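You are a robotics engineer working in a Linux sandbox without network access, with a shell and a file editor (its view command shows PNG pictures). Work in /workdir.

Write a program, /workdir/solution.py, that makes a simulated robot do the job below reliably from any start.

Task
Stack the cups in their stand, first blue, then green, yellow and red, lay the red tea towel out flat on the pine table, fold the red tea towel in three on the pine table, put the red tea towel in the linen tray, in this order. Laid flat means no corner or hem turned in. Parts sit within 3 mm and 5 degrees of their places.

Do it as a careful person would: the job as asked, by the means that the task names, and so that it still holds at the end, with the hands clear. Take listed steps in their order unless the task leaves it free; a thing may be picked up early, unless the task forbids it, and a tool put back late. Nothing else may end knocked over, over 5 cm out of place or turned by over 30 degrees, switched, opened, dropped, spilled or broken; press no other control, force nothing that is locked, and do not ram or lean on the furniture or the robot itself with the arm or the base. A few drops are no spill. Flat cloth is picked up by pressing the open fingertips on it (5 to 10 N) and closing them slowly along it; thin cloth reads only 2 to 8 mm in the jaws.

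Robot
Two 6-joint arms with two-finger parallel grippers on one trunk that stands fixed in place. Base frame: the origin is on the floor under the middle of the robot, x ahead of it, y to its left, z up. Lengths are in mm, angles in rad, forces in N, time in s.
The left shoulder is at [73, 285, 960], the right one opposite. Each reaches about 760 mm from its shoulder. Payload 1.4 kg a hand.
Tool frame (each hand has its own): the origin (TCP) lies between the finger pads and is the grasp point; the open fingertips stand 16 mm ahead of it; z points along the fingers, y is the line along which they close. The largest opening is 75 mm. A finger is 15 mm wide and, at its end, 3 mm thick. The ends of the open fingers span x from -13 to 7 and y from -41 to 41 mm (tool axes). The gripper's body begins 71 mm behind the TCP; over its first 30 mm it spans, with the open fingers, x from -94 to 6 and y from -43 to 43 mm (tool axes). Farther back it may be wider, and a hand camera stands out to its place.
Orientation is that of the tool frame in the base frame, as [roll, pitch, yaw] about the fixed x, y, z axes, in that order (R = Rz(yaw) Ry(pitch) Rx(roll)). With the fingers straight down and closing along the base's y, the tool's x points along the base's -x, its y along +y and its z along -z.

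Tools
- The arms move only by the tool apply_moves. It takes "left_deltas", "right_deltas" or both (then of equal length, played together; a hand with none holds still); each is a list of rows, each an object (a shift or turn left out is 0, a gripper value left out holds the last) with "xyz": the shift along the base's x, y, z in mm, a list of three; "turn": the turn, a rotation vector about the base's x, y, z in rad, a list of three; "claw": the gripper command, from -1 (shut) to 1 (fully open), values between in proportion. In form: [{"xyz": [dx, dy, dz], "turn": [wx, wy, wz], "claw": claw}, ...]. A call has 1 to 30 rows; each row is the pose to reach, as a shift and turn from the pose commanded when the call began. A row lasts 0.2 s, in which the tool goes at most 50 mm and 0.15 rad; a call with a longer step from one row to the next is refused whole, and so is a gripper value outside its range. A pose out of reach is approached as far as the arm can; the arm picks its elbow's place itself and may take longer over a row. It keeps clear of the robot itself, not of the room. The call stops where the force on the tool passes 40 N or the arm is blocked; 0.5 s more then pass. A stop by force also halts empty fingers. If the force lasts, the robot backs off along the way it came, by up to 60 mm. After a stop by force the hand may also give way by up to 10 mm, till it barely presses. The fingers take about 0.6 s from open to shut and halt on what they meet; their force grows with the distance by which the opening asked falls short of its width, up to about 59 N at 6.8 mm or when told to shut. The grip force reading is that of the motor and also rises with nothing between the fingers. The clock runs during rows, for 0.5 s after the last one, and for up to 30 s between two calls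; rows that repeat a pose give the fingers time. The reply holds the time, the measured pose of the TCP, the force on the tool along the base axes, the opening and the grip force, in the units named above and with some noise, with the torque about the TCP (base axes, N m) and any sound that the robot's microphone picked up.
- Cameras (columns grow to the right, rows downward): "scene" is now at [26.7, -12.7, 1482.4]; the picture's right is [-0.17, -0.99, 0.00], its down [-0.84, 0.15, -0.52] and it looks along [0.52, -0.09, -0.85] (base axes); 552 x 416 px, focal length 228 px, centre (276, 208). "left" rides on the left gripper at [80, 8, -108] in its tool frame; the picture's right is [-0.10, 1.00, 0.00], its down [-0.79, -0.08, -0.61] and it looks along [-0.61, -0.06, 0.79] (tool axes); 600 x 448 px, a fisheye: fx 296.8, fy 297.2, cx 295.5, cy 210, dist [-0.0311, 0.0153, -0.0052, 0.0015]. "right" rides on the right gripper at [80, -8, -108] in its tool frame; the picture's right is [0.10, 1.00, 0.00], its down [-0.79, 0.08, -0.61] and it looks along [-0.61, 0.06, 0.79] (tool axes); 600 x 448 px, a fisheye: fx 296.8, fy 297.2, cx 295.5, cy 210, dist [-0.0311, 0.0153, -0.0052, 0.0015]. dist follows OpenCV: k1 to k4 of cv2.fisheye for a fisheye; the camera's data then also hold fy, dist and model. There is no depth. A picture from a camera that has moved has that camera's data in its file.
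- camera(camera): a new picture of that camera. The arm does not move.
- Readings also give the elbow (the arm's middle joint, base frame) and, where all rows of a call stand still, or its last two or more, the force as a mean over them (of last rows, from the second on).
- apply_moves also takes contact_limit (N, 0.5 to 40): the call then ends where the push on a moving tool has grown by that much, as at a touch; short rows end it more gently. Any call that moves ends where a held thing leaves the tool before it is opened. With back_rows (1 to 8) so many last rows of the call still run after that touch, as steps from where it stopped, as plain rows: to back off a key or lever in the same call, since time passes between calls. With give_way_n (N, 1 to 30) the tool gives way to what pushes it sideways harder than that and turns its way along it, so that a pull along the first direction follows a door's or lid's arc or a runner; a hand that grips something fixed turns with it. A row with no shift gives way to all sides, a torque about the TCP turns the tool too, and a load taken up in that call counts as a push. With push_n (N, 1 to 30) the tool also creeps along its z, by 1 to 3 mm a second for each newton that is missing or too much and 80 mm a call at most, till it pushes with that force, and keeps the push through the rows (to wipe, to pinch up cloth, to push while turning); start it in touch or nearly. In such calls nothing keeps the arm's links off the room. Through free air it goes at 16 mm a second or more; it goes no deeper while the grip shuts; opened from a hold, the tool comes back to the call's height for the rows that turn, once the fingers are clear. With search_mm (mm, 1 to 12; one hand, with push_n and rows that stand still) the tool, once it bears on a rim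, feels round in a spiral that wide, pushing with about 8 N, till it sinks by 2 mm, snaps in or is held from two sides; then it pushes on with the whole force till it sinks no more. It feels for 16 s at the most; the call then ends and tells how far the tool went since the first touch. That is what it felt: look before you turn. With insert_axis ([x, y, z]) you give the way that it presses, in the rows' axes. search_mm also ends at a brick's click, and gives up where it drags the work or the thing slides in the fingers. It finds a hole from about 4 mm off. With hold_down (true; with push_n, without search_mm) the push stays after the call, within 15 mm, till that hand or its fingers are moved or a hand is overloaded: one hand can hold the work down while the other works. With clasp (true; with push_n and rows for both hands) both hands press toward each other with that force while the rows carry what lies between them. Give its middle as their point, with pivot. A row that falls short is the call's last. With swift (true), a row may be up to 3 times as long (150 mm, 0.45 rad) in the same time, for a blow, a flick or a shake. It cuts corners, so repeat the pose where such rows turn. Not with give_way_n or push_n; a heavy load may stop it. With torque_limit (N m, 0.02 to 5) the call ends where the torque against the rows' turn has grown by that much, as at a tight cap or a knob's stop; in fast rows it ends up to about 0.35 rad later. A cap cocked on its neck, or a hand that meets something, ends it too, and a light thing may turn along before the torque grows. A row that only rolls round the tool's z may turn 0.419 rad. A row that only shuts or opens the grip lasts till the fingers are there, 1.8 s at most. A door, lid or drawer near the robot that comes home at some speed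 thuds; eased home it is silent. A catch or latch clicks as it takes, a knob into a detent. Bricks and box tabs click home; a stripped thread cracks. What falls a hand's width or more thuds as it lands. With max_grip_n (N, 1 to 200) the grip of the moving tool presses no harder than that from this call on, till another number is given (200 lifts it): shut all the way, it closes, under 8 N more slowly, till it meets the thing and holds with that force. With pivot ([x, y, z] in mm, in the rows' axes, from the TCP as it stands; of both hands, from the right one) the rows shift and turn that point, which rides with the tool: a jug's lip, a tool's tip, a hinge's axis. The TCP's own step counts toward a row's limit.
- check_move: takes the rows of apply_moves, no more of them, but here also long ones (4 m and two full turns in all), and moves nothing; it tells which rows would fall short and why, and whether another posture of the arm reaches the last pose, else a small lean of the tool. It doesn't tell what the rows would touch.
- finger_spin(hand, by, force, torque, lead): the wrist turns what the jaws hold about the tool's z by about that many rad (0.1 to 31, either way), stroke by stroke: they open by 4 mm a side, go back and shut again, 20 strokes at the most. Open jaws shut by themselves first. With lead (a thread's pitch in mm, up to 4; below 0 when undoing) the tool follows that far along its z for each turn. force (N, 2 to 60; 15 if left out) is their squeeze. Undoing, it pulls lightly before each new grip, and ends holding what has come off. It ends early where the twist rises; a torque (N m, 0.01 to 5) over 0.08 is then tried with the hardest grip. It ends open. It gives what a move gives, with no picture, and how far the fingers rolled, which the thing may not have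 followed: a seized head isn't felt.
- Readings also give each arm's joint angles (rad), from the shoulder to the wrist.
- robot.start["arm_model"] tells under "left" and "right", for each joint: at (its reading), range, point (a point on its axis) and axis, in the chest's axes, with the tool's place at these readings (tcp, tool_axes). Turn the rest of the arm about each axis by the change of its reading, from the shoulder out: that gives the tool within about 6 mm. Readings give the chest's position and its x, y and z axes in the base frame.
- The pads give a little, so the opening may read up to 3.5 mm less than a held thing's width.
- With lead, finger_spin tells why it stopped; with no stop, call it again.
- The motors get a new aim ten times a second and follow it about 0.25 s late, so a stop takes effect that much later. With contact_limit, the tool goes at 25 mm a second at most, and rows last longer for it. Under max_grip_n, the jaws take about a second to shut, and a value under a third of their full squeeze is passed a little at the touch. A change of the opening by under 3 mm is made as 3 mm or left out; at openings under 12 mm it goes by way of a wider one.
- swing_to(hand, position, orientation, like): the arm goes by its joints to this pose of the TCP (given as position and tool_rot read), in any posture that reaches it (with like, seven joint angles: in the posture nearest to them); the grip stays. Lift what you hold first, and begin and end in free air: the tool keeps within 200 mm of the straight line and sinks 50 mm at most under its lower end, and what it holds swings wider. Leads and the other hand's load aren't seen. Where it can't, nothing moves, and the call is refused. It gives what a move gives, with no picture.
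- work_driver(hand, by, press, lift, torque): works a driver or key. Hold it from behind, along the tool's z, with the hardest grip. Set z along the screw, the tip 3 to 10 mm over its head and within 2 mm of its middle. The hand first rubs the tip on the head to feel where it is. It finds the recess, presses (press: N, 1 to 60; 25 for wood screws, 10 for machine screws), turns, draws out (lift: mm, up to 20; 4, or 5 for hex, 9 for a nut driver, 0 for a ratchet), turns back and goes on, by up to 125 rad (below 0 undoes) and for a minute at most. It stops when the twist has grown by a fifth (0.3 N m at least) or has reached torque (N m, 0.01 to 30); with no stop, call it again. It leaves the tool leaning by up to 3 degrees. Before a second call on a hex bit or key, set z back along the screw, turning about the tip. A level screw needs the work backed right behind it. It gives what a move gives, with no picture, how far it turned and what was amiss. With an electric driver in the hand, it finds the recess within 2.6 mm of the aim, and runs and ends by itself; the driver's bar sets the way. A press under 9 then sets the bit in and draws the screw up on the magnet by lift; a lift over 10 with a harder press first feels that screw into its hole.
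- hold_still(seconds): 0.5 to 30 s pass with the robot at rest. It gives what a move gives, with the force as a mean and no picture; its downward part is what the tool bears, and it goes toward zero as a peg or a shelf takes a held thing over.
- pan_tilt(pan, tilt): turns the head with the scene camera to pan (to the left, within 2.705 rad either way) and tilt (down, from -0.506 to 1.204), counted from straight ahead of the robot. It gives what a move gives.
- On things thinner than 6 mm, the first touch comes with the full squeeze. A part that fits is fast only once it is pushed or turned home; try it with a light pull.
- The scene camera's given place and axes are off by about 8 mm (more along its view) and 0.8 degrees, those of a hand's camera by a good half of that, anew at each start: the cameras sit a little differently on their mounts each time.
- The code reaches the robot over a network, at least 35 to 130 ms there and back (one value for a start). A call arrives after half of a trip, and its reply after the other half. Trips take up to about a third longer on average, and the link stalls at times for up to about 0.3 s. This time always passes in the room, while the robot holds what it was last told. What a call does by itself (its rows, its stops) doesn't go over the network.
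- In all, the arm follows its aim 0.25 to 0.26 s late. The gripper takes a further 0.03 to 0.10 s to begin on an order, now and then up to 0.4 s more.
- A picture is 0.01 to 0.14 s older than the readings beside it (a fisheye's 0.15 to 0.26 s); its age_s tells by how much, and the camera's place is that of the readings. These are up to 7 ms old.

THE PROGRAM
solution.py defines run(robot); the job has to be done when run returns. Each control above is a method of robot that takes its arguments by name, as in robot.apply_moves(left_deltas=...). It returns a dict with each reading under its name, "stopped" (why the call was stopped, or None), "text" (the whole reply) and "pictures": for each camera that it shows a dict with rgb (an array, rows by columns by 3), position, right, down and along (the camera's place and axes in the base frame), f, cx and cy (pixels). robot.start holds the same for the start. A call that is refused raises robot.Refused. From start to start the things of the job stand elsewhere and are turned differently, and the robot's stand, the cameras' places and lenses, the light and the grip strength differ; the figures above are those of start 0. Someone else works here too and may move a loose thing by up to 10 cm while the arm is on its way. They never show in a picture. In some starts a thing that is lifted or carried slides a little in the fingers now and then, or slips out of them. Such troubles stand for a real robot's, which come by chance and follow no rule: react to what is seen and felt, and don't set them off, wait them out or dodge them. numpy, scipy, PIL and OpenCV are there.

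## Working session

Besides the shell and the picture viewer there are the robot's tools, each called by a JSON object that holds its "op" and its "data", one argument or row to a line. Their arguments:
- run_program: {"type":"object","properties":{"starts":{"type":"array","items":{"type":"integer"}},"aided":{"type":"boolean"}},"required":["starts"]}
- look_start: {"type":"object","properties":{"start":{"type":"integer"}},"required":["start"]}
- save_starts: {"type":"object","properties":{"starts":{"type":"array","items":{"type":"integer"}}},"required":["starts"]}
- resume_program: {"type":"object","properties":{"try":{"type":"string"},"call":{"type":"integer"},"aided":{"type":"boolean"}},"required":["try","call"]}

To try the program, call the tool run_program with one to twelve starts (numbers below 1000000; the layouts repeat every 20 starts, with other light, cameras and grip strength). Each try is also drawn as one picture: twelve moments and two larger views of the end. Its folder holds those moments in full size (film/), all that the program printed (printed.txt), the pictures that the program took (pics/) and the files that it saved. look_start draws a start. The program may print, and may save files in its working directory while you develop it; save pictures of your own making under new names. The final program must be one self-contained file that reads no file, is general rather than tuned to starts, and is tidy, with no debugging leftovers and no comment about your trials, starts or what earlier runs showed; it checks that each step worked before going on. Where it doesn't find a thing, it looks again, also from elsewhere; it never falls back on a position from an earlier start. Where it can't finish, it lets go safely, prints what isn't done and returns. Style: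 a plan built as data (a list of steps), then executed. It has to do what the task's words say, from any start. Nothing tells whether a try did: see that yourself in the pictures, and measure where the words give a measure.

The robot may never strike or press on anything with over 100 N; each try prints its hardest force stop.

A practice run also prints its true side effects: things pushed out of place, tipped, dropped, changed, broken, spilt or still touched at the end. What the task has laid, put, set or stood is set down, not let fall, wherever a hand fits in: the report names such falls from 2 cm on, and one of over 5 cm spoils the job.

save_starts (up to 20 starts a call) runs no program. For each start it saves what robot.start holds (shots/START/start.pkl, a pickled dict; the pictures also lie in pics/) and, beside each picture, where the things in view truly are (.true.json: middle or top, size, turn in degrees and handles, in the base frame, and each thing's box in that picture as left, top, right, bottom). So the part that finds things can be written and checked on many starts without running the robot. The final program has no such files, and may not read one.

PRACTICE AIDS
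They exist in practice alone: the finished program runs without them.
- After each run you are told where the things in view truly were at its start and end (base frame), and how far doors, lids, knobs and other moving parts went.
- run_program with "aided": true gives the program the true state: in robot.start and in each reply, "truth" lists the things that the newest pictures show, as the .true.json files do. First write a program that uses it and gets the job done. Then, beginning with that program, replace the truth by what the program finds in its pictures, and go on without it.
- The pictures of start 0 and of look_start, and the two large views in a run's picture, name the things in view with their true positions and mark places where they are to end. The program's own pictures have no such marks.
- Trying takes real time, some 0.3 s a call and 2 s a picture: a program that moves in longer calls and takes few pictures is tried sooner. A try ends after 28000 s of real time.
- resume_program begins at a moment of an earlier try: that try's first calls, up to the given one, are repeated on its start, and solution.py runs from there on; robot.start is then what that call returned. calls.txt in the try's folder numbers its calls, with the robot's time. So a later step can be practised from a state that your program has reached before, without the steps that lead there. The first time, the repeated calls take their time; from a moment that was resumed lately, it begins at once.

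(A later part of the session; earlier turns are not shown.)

View /workdir/view/m.png

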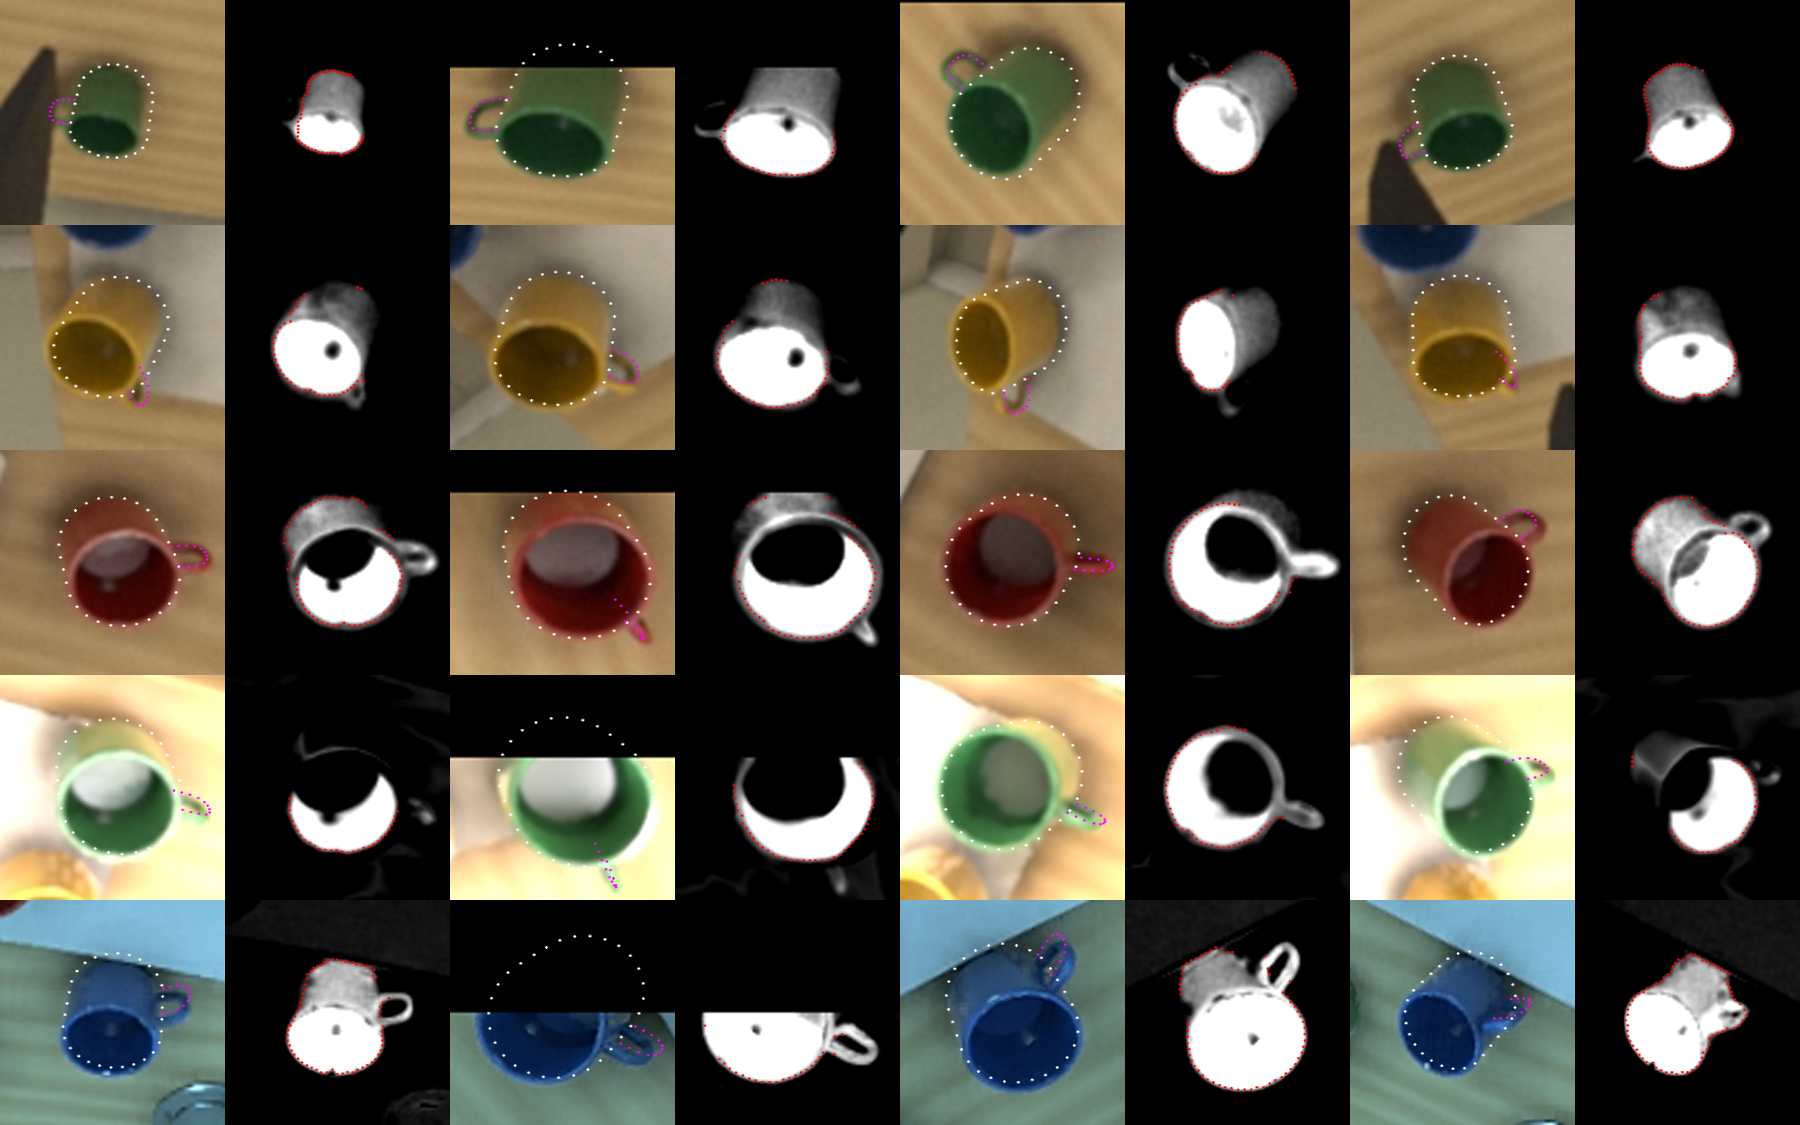

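```bash
cd /workdir; ls -la . src dev runs; wc -l src/*.py dev/*.py; cat src/a_geometry.py src/b_view.py
```

```text
.:
total 72
drwxr-xr-x 10 agent agent  4096 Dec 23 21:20 .
drwxr-xr-x 22 root  root   4096 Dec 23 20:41 ..
drwxr-xr-x  2 agent agent  4096 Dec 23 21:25 __pycache__
drwxr-xr-x  2 agent agent  4096 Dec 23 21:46 dev
drwxr-xr-x  2 agent agent  4096 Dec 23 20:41 pics
drwxr-xr-x 16 agent agent  4096 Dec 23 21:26 runs
drwxr-xr-x 62 agent agent  4096 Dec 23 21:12 shots
-rw-r--r--  1 agent agent 29380 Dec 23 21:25 solution.py
drwxr-xr-x  2 agent agent  4096 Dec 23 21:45 src
drwxr-xr-x  3 agent agent  4096 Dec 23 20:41 start0
drwxr-xr-x  2 agent agent  4096 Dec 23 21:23 view

dev:
total 84
drwxr-xr-x  2 agent agent 4096 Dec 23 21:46 .
drwxr-xr-x 10 agent agent 4096 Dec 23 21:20 ..
-rw-r--r--  1 agent agent 4459 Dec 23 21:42 ba.py
-rw-r--r--  1 agent agent 2240 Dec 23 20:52 base0.py
-rwxr-xr-x  1 agent agent  191 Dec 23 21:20 build.sh
-rw-r--r--  1 agent agent 1311 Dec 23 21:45 calcheck.py
-rw-r--r--  1 agent agent 6151 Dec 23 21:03 calib.py
-rw-r--r--  1 agent agent  725 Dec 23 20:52 cam0.py
-rw-r--r--  1 agent agent 2543 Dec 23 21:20 e1.py
-rw-r--r--  1 agent agent 1003 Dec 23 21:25 e2.py
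-rw-r--r--  1 agent agent  968 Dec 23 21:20 harness.py
-rw-r--r--  1 agent agent 2091 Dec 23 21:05 jointfit.py
-rw-r--r--  1 agent agent  351 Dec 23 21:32 jointfit_g.py
-rw-r--r--  1 agent agent 2041 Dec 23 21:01 kin.py
-rw-r--r--  1 agent agent 1450 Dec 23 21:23 load.py
-rw-r--r--  1 agent agent  801 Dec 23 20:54 mont.py
-rw-r--r--  1 agent agent 2020 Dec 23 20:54 overlay.py
-rw-r--r--  1 agent agent 1184 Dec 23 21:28 pnp.py
-rw-r--r--  1 agent agent 2066 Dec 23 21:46 thingcheck.py

runs:
total 64
drwxr-xr-x 16 agent agent 4096 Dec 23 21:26 .
drwxr-xr-x 10 agent agent 4096 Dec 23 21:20 ..
drwxr-xr-x  4 agent agent 4096 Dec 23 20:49 002_start2
drwxr-xr-x  4 agent agent 4096 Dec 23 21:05 003_start2
drwxr-xr-x  4 agent agent 4096 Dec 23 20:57 004_start9
drwxr-xr-x  4 agent agent 4096 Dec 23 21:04 005_start12
drwxr-xr-x  4 agent agent 4096 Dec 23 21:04 005_start4
drwxr-xr-x  4 agent agent 4096 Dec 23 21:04 005_start7
drwxr-xr-x  4 agent agent 4096 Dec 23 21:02 006_start3
drwxr-xr-x  4 agent agent 4096 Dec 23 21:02 006_start5
drwxr-xr-x  4 agent agent 4096 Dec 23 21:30 009_start2
drwxr-xr-x  4 agent agent 4096 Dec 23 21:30 009_start3
drwxr-xr-x  4 agent agent 4096 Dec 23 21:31 009_start5
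drwxr-xr-x  4 agent agent 4096 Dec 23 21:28 010_start2
drwxr-xr-x  4 agent agent 4096 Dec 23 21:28 010_start4
drwxr-xr-x  4 agent agent 4096 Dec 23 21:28 010_start7

src:
total 60
drwxr-xr-x  2 agent agent  4096 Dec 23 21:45 .
drwxr-xr-x 10 agent agent  4096 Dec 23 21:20 ..
-rw-r--r--  1 agent agent  4651 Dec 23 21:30 a_geometry.py
-rw-r--r--  1 agent agent  7892 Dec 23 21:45 b_view.py
-rw-r--r--  1 agent agent 11849 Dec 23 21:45 c_calibration.py
-rw-r--r--  1 agent agent 14460 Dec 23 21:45 d_things.py
-rw-r--r--  1 agent agent  7307 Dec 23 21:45 f_motion.py
  135 src/a_geometry.py
  165 src/b_view.py
  236 src/c_calibration.py
  288 src/d_things.py
  164 src/f_motion.py
   60 dev/ba.py
   42 dev/base0.py
   22 dev/calcheck.py
  104 dev/calib.py
   13 dev/cam0.py
   38 dev/e1.py
   16 dev/e2.py
   22 dev/harness.py
   32 dev/jointfit.py
    6 dev/jointfit_g.py
   40 dev/kin.py
   26 dev/load.py
   13 dev/mont.py
   38 dev/overlay.py
   24 dev/pnp.py
   26 dev/thingcheck.py
 1510 total
"""Stack four cups in their stand, then spread, fold and put away a tea towel.

Lengths are in mm and angles in rad. "World" poses are the robot's readings corrected by a
calibration that the program makes against the table at the start of the job.
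"""
from dataclasses import dataclass, field
from itertools import combinations

import cv2
import numpy as np
from scipy import ndimage
from scipy.optimize import least_squares
from scipy.spatial.distance import cdist
from scipy.spatial.transform import Rotation

HANDS = ("left", "right")
UP = np.array([0.0, 0.0, 1.0])
deg = np.radians


class Failure(Exception):
    """A step could not be done."""


# ---------------------------------------------------------------- geometry

def rot(vector):
    return cv2.Rodrigues(np.asarray(vector, float))[0]


def rot_z(angle):
    return rot([0.0, 0.0, angle])


def turn_of(matrix):
    return Rotation.from_matrix(matrix).as_rotvec()


def wrap(angle):
    return (angle + np.pi) % (2 * np.pi) - np.pi


def unit(vector):
    vector = np.asarray(vector, float)
    return vector / (np.linalg.norm(vector, axis=-1, keepdims=True) + 1e-12)


def length(vector):
    return np.linalg.norm(vector, axis=-1)


def heading(angle):
    return np.array([np.cos(angle), np.sin(angle), 0.0])


def bearing(vector):
    return float(np.arctan2(vector[1], vector[0]))


def at_height(point, z):
    return np.array([point[0], point[1], z], float)


def tool(yaw, lean=0.0):
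    """Tool axes with the fingers down, swung by lean towards the heading yaw (camera behind)."""
    return rot_z(yaw) @ rot([0.0, -lean, 0.0]) @ np.diag([-1.0, 1.0, -1.0])


def between(a, b, share):
    """The pose that lies the given share of the way from pose a to pose b."""
    return a[0] + share * (b[0] - a[0]), rot(share * turn_of(b[1] @ a[1].T)) @ a[1]


# ---------------------------------------------------------------- arm kinematics

SHOULDER = {"left": np.array([60.0, 300.0, 960.0]), "right": np.array([60.0, -300.0, 960.0])}
SHOULDER_OUT, UPPER_ARM, FOREARM, FOREARM_BEND = 20.0, 264.0, 252.2, 0.2402
WRIST, HAND_ALONG, HAND_ACROSS = 73.9, 166.4, 44.0
JOINT_LOW = np.array([-2.58, -1.536, 0.42, -1.536, -1.536, -2.059])
JOINT_HIGH = np.array([2.58, 2.059, 3.054, 1.536, 1.536, 2.059])
JOINT_FRICTION = np.array([0.004, 0.012, 0.012, 0.010, 0.007, 0.006])


def chain(hand, q):
    """Points on the six joint axes, those axes, and the tool's position and axes."""
    out, side = heading(q[0]), heading(q[0] + np.pi / 2)

    def link(angle):
        return np.sin(angle) * out + np.cos(angle) * UP

    pitch = q[1] + q[2] + q[3]
    shoulder = SHOULDER[hand] + SHOULDER_OUT * out
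    elbow = shoulder + UPPER_ARM * link(q[1])
    wrist = elbow + FOREARM * link(q[1] + q[2] - FOREARM_BEND)
    centre = wrist + WRIST * link(pitch)
    level = link(pitch + np.pi / 2)
    z = np.cos(q[4]) * link(pitch) + np.sin(q[4]) * side
    across = np.cos(q[4]) * side - np.sin(q[4]) * link(pitch)
    x = np.cos(q[5]) * level + np.sin(q[5]) * across
    y = np.cos(q[5]) * across - np.sin(q[5]) * level
    points = np.array([SHOULDER[hand], shoulder, elbow, wrist, centre, centre])
    axes = np.array([UP, side, side, side, -level, z])
    return points, axes, centre + HAND_ALONG * z + HAND_ACROSS * x, np.array([x, y, z]).T


def forward(hand, q):
    return chain(hand, q)[2:]


def jacobian(hand, q):
    points, axes, position, _ = chain(hand, q)
    return np.vstack([np.cross(axes, position - points).T, axes.T])


def inverse(hand, position, axes):
    """Joint angles for a tool pose; past the arm's reach the elbow angle runs out of range."""
    centre = position - HAND_ALONG * axes[:, 2] - HAND_ACROSS * axes[:, 0] - SHOULDER[hand]
    yaw = bearing(centre)
    x, _, z = (rot_z(-yaw) @ axes).T
    pitch = np.arctan2(z[0], z[2]) % (2 * np.pi)
    out = np.hypot(centre[0], centre[1]) - SHOULDER_OUT - WRIST * np.sin(pitch)
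    up = centre[2] - WRIST * np.cos(pitch)
    cosine = (out ** 2 + up ** 2 - UPPER_ARM ** 2 - FOREARM ** 2) / (2 * UPPER_ARM * FOREARM)
    bend = np.arccos(np.clip(cosine, -1, 1))
    lift = np.arctan2(out, up) - np.arctan2(FOREARM * np.sin(bend), UPPER_ARM + FOREARM * np.cos(bend))
    level = np.array([np.cos(pitch), 0.0, -np.sin(pitch)])
    swing = np.arcsin(np.clip(z[1], -1, 1))
    across = np.array([-z[1] * np.sin(pitch), np.cos(swing), -z[1] * np.cos(pitch)])
    elbow = bend + FOREARM_BEND
    return np.array([yaw, lift, elbow - max(cosine - 1, 0), pitch - lift - elbow, swing,
                     np.arctan2(x @ across, x @ level)])


def joint_margin(q):
    return float(min((q - JOINT_LOW).min(), (JOINT_HIGH - q).min()))


# ---------------------------------------------------------------- pictures

WOOD_CHROMA = np.array([0.215, 0.375])
FINGER_TIP = np.array([5.0, 39.3, 16.0])


def sample(image, pixels, outside=0.0):
    """Bilinear samples of an image at pixel positions of any shape."""
    flat = np.nan_to_num(np.asarray(pixels, np.float32), nan=-9.0).reshape(-1, 2)
    padded = np.resize(flat, (-(-len(flat) // 1024), 1024, 2))
    values = cv2.remap(image, np.clip(padded, -9, 3000), None, cv2.INTER_LINEAR,
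                       borderValue=(outside,) * 4)
    return values.reshape(-1, *image.shape[2:])[:len(flat)].reshape(pixels.shape[:-1] + image.shape[2:])


def blur(image, sigma):
    return cv2.GaussianBlur(image, (0, 0), sigma)


def ramp(values, low, high):
    return np.clip((values - low) / (high - low), 0, 1).astype(np.float32)


class View:
    """One picture, with the pose of its camera in the world."""

    def __init__(self, name, picture, q=None, opening=75.0):
        self.name, self.picture, self.q, self.opening = name, picture, q, opening
        self.fisheye = picture.get("model") == "fisheye"
        self.focal = np.array([picture["f"], picture.get("fy", picture["f"])], float)
        self.centre = np.array([picture["cx"], picture["cy"]], float)
        u, _, vt = np.linalg.svd(np.array([picture[k] for k in ("right", "down", "along")], float).T)
        self.given = np.array(picture["position"], float), u @ vt
        self.position, self.axes = self.given
        self.tool = self.read_tool = None if q is None else forward(name, q)
        self.rgb = np.asarray(picture["rgb"])
        logs = np.log(blur(self.rgb.astype(np.float32), 0.6) + 8)
        self.light = logs.mean(2)
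        self.raw_chroma = np.dstack([logs[..., 0] - logs[..., 1], logs[..., 1] - logs[..., 2]])
        self.chroma, self.scores = self.raw_chroma, {}
        self.clear = self.lens()

    def lens(self):
        """1 where the lens shows anything."""
        rim = 1.045 * self.focal[0] if self.fisheye else np.inf
        return (length(self.pixel_grid() - self.centre) < rim).astype(np.float32)

    def pixel_grid(self):
        return np.dstack(np.meshgrid(*map(np.arange, self.light.shape[::-1]))).astype(np.float32)

    def bent(self, angle):
        square, k = angle * angle, self.picture["dist"]
        return angle * (1 + square * (k[0] + square * (k[1] + square * (k[2] + square * k[3]))))

    def project(self, points):
        local = (np.asarray(points, float) - self.position) @ self.axes
        if not self.fisheye:
            return self.centre + self.focal * local[..., :2] / np.maximum(local[..., 2:], 1.0)
        radius = length(local[..., :2])[..., None] + 1e-9
        return self.centre + self.focal * self.bent(np.arctan2(radius, local[..., 2:])) * local[..., :2] / radius

    def own_rays(self, pixels):
        """Unit rays through pixels, in the camera's axes."""
        flat = (np.asarray(pixels, float) - self.centre) / self.focal
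        depth = np.ones(flat.shape[:-1] + (1,))
        if self.fisheye:
            radius = length(flat)[..., None] + 1e-9
            angle = radius.copy()
            for _ in range(4):
                angle += radius - self.bent(angle)
            flat, depth = flat / radius * np.sin(angle), np.cos(angle)
        return unit(np.concatenate([flat, depth], -1))

    def rays(self, pixels):
        return self.own_rays(pixels) @ self.axes.T

    def on_plane(self, pixels, z):
        rays = self.rays(pixels)
        return self.position + rays * (z - self.position[2]) / np.minimum(rays[..., 2:], -1e-3)

    def look(self, image, points, outside=0.0):
        return sample(image, self.project(points), outside)

    def sees(self, points):
        return self.look(self.clear, points) > 0.99

    def features(self):
        return np.dstack([0.7 * self.light, 1.5 * self.chroma])

    def normals(self, points, outward):
        """Pixels of outline points and the outline's unit normals there, pointing outward.

        outward holds two world vectors for each point: the tangent, and a way out of the shape."""
        pixels = self.project(points)
        tangent = unit(self.project(points + outward[:, 0]) - pixels)
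        normal = np.c_[-tangent[:, 1], tangent[:, 0]]
        away = ((self.project(points + outward[:, 1]) - pixels) * normal).sum(1)
        return pixels, normal * np.where(away < 0, -1, 1)[:, None]

    def cover(self, points, grow=0):
        """Mask of the convex hull of world points."""
        mask = np.zeros(self.light.shape, np.uint8)
        pixels = np.clip(self.project(points.reshape(-1, 3)), -2000, 2000)
        cv2.fillConvexPoly(mask, cv2.convexHull(np.round(pixels * 8).astype(np.int32)), 1, shift=3)
        return cv2.dilate(mask, np.ones((2 * grow + 1,) * 2, np.uint8)) > 0

    def mask_gripper(self, position, axes):
        """Marks the pixels that this camera's own hand covers."""
        self.clear = self.lens()
        for part in gripper_parts(self.opening)[:5]:
            self.clear[self.cover(position + lattice(part, 15.0) @ axes.T, 3)] = 0


def box(xs, ys, zs):
    return np.array([[x, y, z] for x in xs for y in ys for z in zs], float)


def lattice(corners, step):
    """Points at most a step apart on all lines between the corners of a convex part."""
    lines = [np.linspace(a, b, int(length(a - b) / step) + 2) for a, b in combinations(corners, 2)]
    return np.vstack(lines)


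def gripper_parts(opening):
    """Corners of the hand's convex parts in tool axes: fingers, palm, wrist, camera and its stalk."""
    tip = np.array([[7, 0, 16], [7, 3, 16], [-3, 0, 16], [-3, 3, 16], [8, 0, -8], [7, 9, -8], [-26, 0, -8], [-26, 6, -8]])
    root = np.array([[8, 0, -8], [7, 9, -8], [-26, 0, -8], [-26, 6, -8], [9, 0, -66], [9, 27, -58], [8, 20, -36],
                     [-92, 0, -54], [-92, 24, -54]])
    fingers = [(part + [0, opening / 2, 0]) * [1, side, 1] for part in (tip, root) for side in (1, -1)]
    return fingers + [box((6, -94), (-45, 45), (-66, -88)), box((-14, -128), (-45, 45), (-140, -215)),
                      box((-14, -93), (-32, 32), (-85, -140)),
                      np.array([[x, y, z] for x, z in ((91, -107), (102, -123), (84, -140), (68, -119)) for y in (-22, 22)]),
                      box((-14, 75), (-12, 12), (-121, -129))]


def strongest_step(profiles, offsets, sharpness=0.3):
    """Where each sampled profile of edge strength peaks, and how strongly."""
    index = (profiles * np.exp(-sharpness * (offsets / offsets[-1]) ** 2)).argmax(1)
    inside = (index > 0) & (index < len(offsets) - 1)
    return offsets[index], profiles[np.arange(len(index)), index] * inside


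def finger_tip_pixels(views):
    """Pixels of the open fingertips, from pictures with differing backgrounds; None if unclear."""
    view = views[0]
    light = np.max([np.log(blur(v.rgb.astype(np.float32), 0.7).max(2) + 8) for v in views], 0)
    position, axes = view.tool
    shifts = np.dstack(np.meshgrid(*[np.arange(-14, 14.1, 0.5)] * 2)).reshape(-1, 1, 2)
    found = []
    for side in (1, -1):
        outline = np.array([[-9, -1.2, 0], [0, -1.2, 0], [0, 1.2, 0], [-2, 7.5, -17]]) * [1, side, 1]
        tip = FINGER_TIP * [1, side, 1]
        corners = view.project(position + (tip + outline) @ axes.T)
        points, normals = [], []
        for a, b, count in zip(corners, corners[1:], (10, 8, 10)):
            points += [a + (b - a) * t for t in np.linspace(0.15, 0.85, count)]
            normals += [unit([b[1] - a[1], a[0] - b[0]]) * side] * count
        points, normals = np.array(points) + shifts, 1.5 * np.array(normals)
        score = np.clip(sample(light, points + normals) - sample(light, points - normals), -0.2, 1.5).mean(1)
        if score.max() < 0.15:
            return None
        found.append(view.project(position + axes @ tip) + shifts[score.argmax(), 0])
    return np.array(found)
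```

```bash
cd /workdir; cat src/c_calibration.py src/f_motion.py
```

```text
# ---------------------------------------------------------------- table and calibration

TABLE_Z, TABLE_HALF, TABLE_SLAB = 740.0, np.array([251.0, 513.0]), 16.0
WRIST_PLAY = np.array([0, 0, 0, 0, 0.007, 0])


@dataclass
class Slab:
    """A rectangle lying level: the table, the draining board or the tray."""
    centre: np.ndarray
    yaw: float
    half: np.ndarray
    top: float

    def local(self, points):
        return ((np.asarray(points, float) - at_height(self.centre, 0)) @ rot_z(self.yaw))[..., :2]

    def world(self, points, z=None):
        points = np.asarray(points, float)
        flat = np.concatenate([points, np.zeros(points.shape[:-1] + (1,))], -1)
        return flat @ rot_z(self.yaw).T + at_height(self.centre, self.top if z is None else z)

    def outside(self, points):
        """Signed level distance of points from the rim; negative within it."""
        over = np.abs(self.local(points)) - self.half
        return length(np.maximum(over, 0)) + np.minimum(over.max(-1), 0)

    def rim(self, step, trim=10.0):
        """Local points along the four sides, and the outward direction at each."""
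        points, outward = [], []
        for axis in (0, 1):
            along = np.arange(trim - self.half[1 - axis], self.half[1 - axis] - trim, step)
            for sign in (1, -1):
                normal = np.eye(2)[axis] * sign
                points.append(normal * self.half + along[:, None] * np.eye(2)[1 - axis])
                outward.append(np.tile(normal, (len(along), 1)))
        return np.vstack(points), np.vstack(outward)

    def grid(self, step, inset=0.0):
        spans = [np.arange(inset - h, h - inset + 0.01, step) for h in self.half]
        return self.world(np.stack(np.meshgrid(*spans, indexing="ij"), -1))


def best_rectangle(view, image, centre, span, half, z, yaws, step=4.0):
    """The rectangle of the given size whose rim shows the strongest steps in the image."""
    size = np.round(np.asarray(half) / step).astype(int)
    best = (-np.inf, None)
    for yaw in yaws:
        area = Slab(centre, yaw, np.asarray(span, float), z)
        grid = area.grid(step)
        plan = view.look(image, grid)
        seen = ndimage.minimum_filter(view.look(view.clear, grid), 3)
        score = 0
        for axis in (0, 1):
            steps = np.minimum(length(np.gradient(plan, axis=axis)), 0.1) * seen
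            lines = ndimage.uniform_filter1d(steps, 2 * size[1 - axis], 1 - axis, mode="constant")
            lines = ndimage.maximum_filter1d(lines, 3, axis) + lines
            score = score + np.roll(lines, size[axis], axis) + np.roll(lines, -size[axis], axis)
        inner = np.s_[size[0]:-size[0], size[1]:-size[1]]
        index = np.unravel_index(score[inner].argmax(), score[inner].shape)
        if score[inner][index] > best[0]:
            best = (score[inner][index], Slab(grid[inner][index][:2], yaw, np.asarray(half, float), z))
    return best[1]


def wood_tint(views, table):
    """How far a camera's colours are off, judged by the pine top; none if that is washed out."""
    grid = table.grid(15.0, 40.0).reshape(-1, 3)
    chroma = np.vstack([v.look(v.raw_chroma, grid[v.sees(grid)]) for v in views])
    bright = np.vstack([v.look(v.rgb, grid[v.sees(grid)]) for v in views]).max(1)
    if np.mean(bright >= 250) > 0.5:
        return np.zeros(2, np.float32)
    chroma = chroma[bright < 250]
    middle = np.median(chroma, 0)
    for radius in (0.25, 0.15):
        middle = np.median(chroma[length(chroma - middle) < max(radius, np.percentile(length(chroma - middle), 30))], 0)
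    return (middle - WOOD_CHROMA).astype(np.float32)


def table_edges(view, table, reach):
    """Points of the table's rim in this view: table-local place, height, pixel found, normal."""
    local, outward = table.rim(10.0)
    outward = np.c_[outward, np.zeros(len(local))] @ rot_z(table.yaw).T
    points = table.world(local)
    facing = ((view.position - points) * outward).sum(1) > 0
    points[facing, 2] -= TABLE_SLAB
    pixels, normals = view.normals(points, np.stack([np.cross(UP, outward), outward], 1))
    grid = table.grid(15.0, 40.0).reshape(-1, 3)
    warmth = view.raw_chroma.sum(2)
    wood = np.median(view.look(warmth, grid[view.sees(grid)])) if view.sees(grid).any() else 0.0
    offsets = np.arange(-reach, reach + 0.1, 0.25 if reach < 6 else 1.0)
    probes = pixels[:, None] + offsets[:, None] * normals[:, None]
    width = (1.0 if reach < 6 else 2.5) * normals[:, None]
    warmth = blur(np.minimum(warmth, wood + 0.1), 0.7)
    drop = sample(warmth, probes - width) - sample(warmth, probes + width)
    drop *= (sample(view.clear, probes - 3 * width) > 0.99) * (sample(view.clear, probes + 3 * width) > 0.99)
    offset, strength = strongest_step(drop, offsets)
    keep = (strength > 0.05) & view.sees(points)
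    return local[keep], points[keep, 2], (pixels + offset[:, None] * normals)[keep], normals[keep]


def shared_points(views, table):
    """Rays to the same spots in pairs of views, matched in plan views of the table."""
    grid = Slab(table.centre, 0.0, table.half + 50, TABLE_Z + 10).grid(1.5)
    sift = cv2.SIFT_create(contrastThreshold=0.016, edgeThreshold=5)
    spots = []
    for view in views:
        plan = view.look(view.light, grid)
        plan = np.clip((plan - blur(plan, 12)) * 200 + 128, 0, 255).astype(np.uint8)
        usable = ndimage.minimum_filter(view.look(view.clear, grid), 9) > 0.99
        usable &= length(grid - view.position) < 2.3 * (view.position[2] - TABLE_Z)
        keys = [cv2.KeyPoint(*place, size, 0.0, 0.0, octave) for place, size, octave in
                sorted({(k.pt, k.size, k.octave) for k in sift.detect(plan, usable.astype(np.uint8))})]
        if len(keys) > 10:
            keys, looks = sift.compute(plan, keys)
            spots.append((view, sample(grid.astype(np.float32), np.array([k.pt for k in keys])), looks))
    pairs = []
    for (a, here, looks_a), (b, there, looks_b) in combinations(spots, 2):
        unlike = np.where(cdist(here, there) < 90, cdist(looks_a, looks_b), 1e4)
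        best, two = unlike.argmin(1), np.partition(unlike, 1, 1)
        good = (two[:, 0] < np.minimum(0.75 * two[:, 1], 280)) & (unlike.argmin(0)[best] == np.arange(len(here)))
        if good.sum() >= 4:
            pairs.append((a, unit(here[good] - a.position) @ a.axes, b, unit(there[best[good]] - b.position) @ b.axes))
    return pairs


def ray_gaps(a, rays_a, b, rays_b):
    """By how much pairs of rays miss each other over the table, in pixels."""
    slope_a, slope_b = (rays / rays[:, 2:] for rays in (rays_a @ a.axes.T, rays_b @ b.axes.T))
    gap = (a.position + slope_a * (TABLE_Z - a.position[2])) - (b.position + slope_b * (TABLE_Z - b.position[2]))
    drift = slope_a - slope_b
    height = np.clip(-(gap * drift).sum(1) / (drift * drift).sum(1), -25, 90)
    pixel = np.hypot(*[length(slope) ** 1.5 * (v.position[2] - TABLE_Z) / v.focal[0] for v, slope in ((a, slope_a), (b, slope_b))])
    return (gap + height[:, None] * drift)[:, :2] / pixel[:, None]


class Calibration:
    """Joint offsets and displacement of both arms, errors of the camera mounts, and colour casts."""
    SCENE_SPREAD = np.r_[4.0, 4.0, 8.0, deg([0.45, 0.45, 0.45])]
    ARM_SPREAD = np.r_[3.0, 3.0, 6.0, deg([0.3, 0.3, 0.3]), deg([0.4, 0.6, 1.0, 3.0, 2.5, 3.0]), 3.0, 3.0, 5.0]
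    POSTURE = np.array([0.0, 0.1, 1.75, 1.0, 0.0, 0.0])

    def __init__(self):
        self.mount = {name: np.zeros(6) for name in ("scene",) + HANDS}
        self.joints = {hand: np.zeros(6) for hand in HANDS}
        self.shift = {hand: np.zeros(3) for hand in HANDS}
        self.tint = {name: np.zeros(2, np.float32) for name in self.mount}

    def pose(self, hand, q):
        """World pose of the tool at joint readings; the hand's weight takes up the wrist's play."""
        position, axes = forward(hand, q + self.joints[hand] - WRIST_PLAY * np.tanh(q / 0.08))
        return position + self.shift[hand], axes

    def readings(self, hand, pose):
        q = inverse(hand, pose[0] - self.shift[hand], pose[1]) - self.joints[hand]
        return q + WRIST_PLAY * np.tanh(q / 0.08)

    def place(self, view):
        """Sets the world pose of a view's camera."""
        position, axes = view.given
        position, axes = position + axes @ self.mount[view.name][:3], axes @ rot(self.mount[view.name][3:])
        if view.name in HANDS:
            view.tool = self.pose(view.name, view.q)
            turn = view.tool[1] @ view.read_tool[1].T
            position, axes = view.tool[0] + turn @ (position - view.read_tool[0]), turn @ axes
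        view.position, view.axes = position, axes

    def finish(self, view):
        self.place(view)
        view.chroma, view.scores = view.raw_chroma - self.tint[view.name], {}
        if view.name in HANDS:
            view.mask_gripper(*view.tool)
        return view

    def solve(self, views, table):
        """Adjusts everything, the table's place too, till all views agree on the table's rim.

        Returns the share of rim points that agree within a pixel, for each camera."""
        tips = {}
        for hand in HANDS:
            own = [v for v in views if v.name == hand]
            tips[hand] = own[0], finger_tip_pixels(own)
        spread = np.r_[self.SCENE_SPREAD, self.ARM_SPREAD, self.ARM_SPREAD, 40, 40, 0.1]
        first = np.r_[table.centre, table.yaw]
        pairs = shared_points(views, table)

        def apply(scaled):
            values = scaled * spread
            self.mount["scene"] = values[:6]
            for hand, part in zip(HANDS, values[6:36].reshape(2, 15)):
                self.mount[hand], self.joints[hand] = part[:6], part[6:12]
                self.shift[hand] = (part[12:] + forward(hand, self.POSTURE)[0]
                                    - forward(hand, self.POSTURE + part[6:12])[0])
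            table.centre, table.yaw = first[:2] + values[36:38], first[2] + values[38]
            for view in views:
                self.place(view)

        def misses(edges):
            return [((v.project(table.world(local, 0.0) + z[:, None] * UP) - pixels) * normals).sum(1)
                    for v, (local, z, pixels, normals) in zip(views, edges)]

        def residuals(scaled, edges, scale):
            apply(scaled)
            parts = [scaled]
            for miss in misses(edges):
                parts.append(0.5 * np.sign(miss) * np.sqrt(np.log1p((miss / scale) ** 2)))
            for pair in pairs:
                gaps = ray_gaps(*pair) / (0.5 * scale)
                square = (gaps * gaps).sum(1, keepdims=True) + 1e-9
                parts.append((gaps * np.sqrt(np.log1p(square) / square)).ravel())
            for view, pixels in tips.values():
                if pixels is not None:
                    position, axes = view.tool
                    ends = position + (FINGER_TIP * [[1, 1, 1], [1, -1, 1]]) @ axes.T
                    parts.append((view.project(ends) - pixels).ravel() / 0.5)
            return np.concatenate(parts)

        scaled = np.zeros(len(spread))
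        for scale in (20.0, 8.0, 3.0):
            scaled = least_squares(residuals, scaled, args=([], scale), max_nfev=6).x
        apply(scaled)
        for reach in (14, 8, 4, 3):
            edges = [table_edges(v, table, reach if v.fisheye else min(reach, 8)) for v in views]
            scaled = least_squares(residuals, scaled, args=(edges, max(reach / 5, 0.8)), max_nfev=6).x
            apply(scaled)
        agree = {}
        for name in self.mount:
            own = [v for v in views if v.name == name]
            self.tint[name] = wood_tint(own, table)
            miss = np.concatenate([m for v, m in zip(views, misses(edges)) if v.name == name])
            agree[name] = np.sum(np.abs(miss) < 1.0) / max(len(miss), 60)
        for view in views:
            self.finish(view)
        return agree


# ---------------------------------------------------------------- motion

ROW_SHIFT, ROW_TURN, CALL_ROWS = 48.0, 0.145, 30


def reading(reply, hand):
    return (np.array(reply[hand + "_position"], float),
            Rotation.from_euler("xyz", reply[hand + "_tool_rot"]).as_matrix())


class Arm:
    """One arm's state. Joint angles are as read; poses are in the world."""

    def __init__(self, hand, reply, calibration):
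        self.hand, self.calibration = hand, calibration
        self.aim = reading(reply, hand)
        self.lag = {1: JOINT_FRICTION.copy(), -1: -JOINT_FRICTION}
        self.claw = 1.0
        self.read(reply)
        self.goal = self.q

    def read(self, reply):
        self.q = inverse(self.hand, *reading(reply, self.hand))
        self.opening = float(reply[self.hand + "_opening"])
        self.force = np.array(reply[self.hand + "_contact_force"], float)

    def pose_at(self, q):
        return self.calibration.pose(self.hand, q)

    @property
    def pose(self):
        return self.pose_at(self.q)

    def solve(self, pose):
        return self.calibration.readings(self.hand, pose)

    def reaches(self, pose, margin=0.03):
        return joint_margin(self.solve(pose)) > margin

    def line(self, poses, step):
        """Joint angles along straight lines through the poses, from where the arm was last sent."""
        track, last = [], self.pose_at(self.goal)
        for pose in poses:
            count = max(length(pose[0] - last[0]) / step, length(turn_of(pose[1] @ last[1].T)) * 250 / step)
            track += [self.solve(between(last, pose, t)) for t in np.linspace(0, 1, int(count) + 2)[1:]]
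            last = pose
        return track

    def aims(self, track):
        """Joint aims that make the joints follow the track in spite of their friction."""
        aims, at, way = [], self.q.copy(), np.zeros(6)
        lead = inverse(self.hand, *self.aim) - self.q
        for q in track:
            moves = np.abs(q - at) > 0.0006
            way = np.where(moves, np.sign(q - at), way)
            at = np.where(moves, q, at)
            lead = np.where(way > 0, self.lag[1], np.where(way < 0, self.lag[-1], lead))
            aims.append(np.clip(at + lead, JOINT_LOW - [0, 0, 0.1, 0, 0, 0] + 0.004, JOINT_HIGH - 0.004))
        return aims, way

    def learn(self, way):
        """Updates each joint's lag from where it came to rest."""
        lag = inverse(self.hand, *self.aim) - self.q
        for sign in (1, -1):
            change = np.where(way == sign, np.clip(lag - self.lag[sign], -0.015, 0.015), 0)
            self.lag[sign] = np.clip(self.lag[sign] + change, -0.06, 0.06)
            self.lag[-sign] = self.lag[-sign] + 0.5 * change
        middle = (self.lag[1] + self.lag[-1]) / 2
        half = np.clip((self.lag[1] - self.lag[-1]) / 2, 0.4 * JOINT_FRICTION, 2.2 * JOINT_FRICTION)
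        self.lag = {1: middle + half, -1: middle - half}


class Rig:
    """The robot: moves in world poses and takes calibrated pictures."""

    def __init__(self, robot):
        self.robot = robot
        self.calibration = Calibration()
        self.arms = {hand: Arm(hand, robot.start, self.calibration) for hand in HANDS}
        self.stopped = None

    def read(self, reply):
        for arm in self.arms.values():
            arm.read(reply)
        self.stopped = reply["stopped"]

    def look(self, name):
        picture = self.robot.camera(camera=name)["pictures"][name]
        arm = self.arms.get(name)
        return self.calibration.finish(View(name, picture, arm.q, arm.opening) if arm else View(name, picture))

    def send(self, aims, claws=None, **options):
        """Plays lists of joint aims, one list for each hand that moves. False if it was cut short."""
        count = max(map(len, aims.values()))
        poses = {h: [self.arms[h].aim] + [forward(h, a[min(i, len(a) - 1)]) for i in range(count)]
                 for h, a in aims.items()}
        rows = []
        for i in range(count):
            parts = max(max(length(p[i + 1][0] - p[i][0]) / ROW_SHIFT,
                            length(turn_of(p[i + 1][1] @ p[i][1].T)) / ROW_TURN) for p in poses.values())
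            for share in np.linspace(0, 1, int(parts) + 2)[1:]:
                rows.append({h: (between(p[i], p[i + 1], share),
                                 claws[h][min(i, len(claws[h]) - 1)] if claws and h in claws else None)
                             for h, p in poses.items()})
        for first in range(0, len(rows), CALL_ROWS):
            if not self.call(rows[first:first + CALL_ROWS], options):
                return False
        return True

    def call(self, rows, options):
        deltas = {}
        for hand in rows[0]:
            position, axes = self.arms[hand].aim
            deltas[hand + "_deltas"] = [
                {"xyz": (pose[0] - position).tolist(), "turn": turn_of(pose[1] @ axes.T).tolist(),
                 **({} if claw is None else {"claw": float(claw)})} for pose, claw in (row[hand] for row in rows)]
        self.read(self.robot.apply_moves(**deltas, **options))
        short = False
        for hand, (pose, claw) in rows[-1].items():
            arm = self.arms[hand]
            arm.aim, arm.claw = pose, arm.claw if claw is None else claw
            short = short or np.abs(inverse(hand, *pose) - arm.q).max() > 0.2
        if self.stopped or short:
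            for hand in rows[0]:
                self.resume(self.arms[hand])
        return not (self.stopped or short)

    def resume(self, arm):
        """After a stop the robot's own aim is unknown: a swing to where the arm is sets it anew."""
        position, axes = forward(arm.hand, arm.q)
        arm.aim, arm.goal = (position, axes), arm.q
        stopped = self.stopped
        try:
            self.read(self.robot.swing_to(hand=arm.hand, position=position.tolist(),
                                          orientation=Rotation.from_matrix(axes).as_euler("xyz").tolist()))
        except self.robot.Refused:
            pass
        self.stopped = stopped

    def follow(self, tracks, claws=None, free=True):
        """Moves along joint tracks; free tells that nothing but friction holds the hands back."""
        planned = {hand: self.arms[hand].aims(track + track[-1:]) for hand, track in tracks.items()}
        for hand, track in tracks.items():
            self.arms[hand].goal = track[-1]
        done = self.send({hand: aims for hand, (aims, _) in planned.items()}, claws)
        if done and free:
            for hand, (_, way) in planned.items():
                self.arms[hand].learn(way)
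        return done

    def move(self, hand, *poses, step=28.0, claw=None, free=True):
        """Straight lines through the poses, step mm a row."""
        return self.follow({hand: self.arms[hand].line(poses, step)}, None if claw is None else {hand: [claw]}, free)

    def settle(self, hand, tolerance=1.2, tries=3):
        """Corrects what friction left between the arm and its goal."""
        arm = self.arms[hand]
        for _ in range(tries):
            (position, axes), (goal, goal_axes) = arm.pose, arm.pose_at(arm.goal)
            if length(position - goal) < tolerance and length(turn_of(axes @ goal_axes.T)) < 0.008 * tolerance:
                return
            self.follow({hand: [arm.goal]})
```

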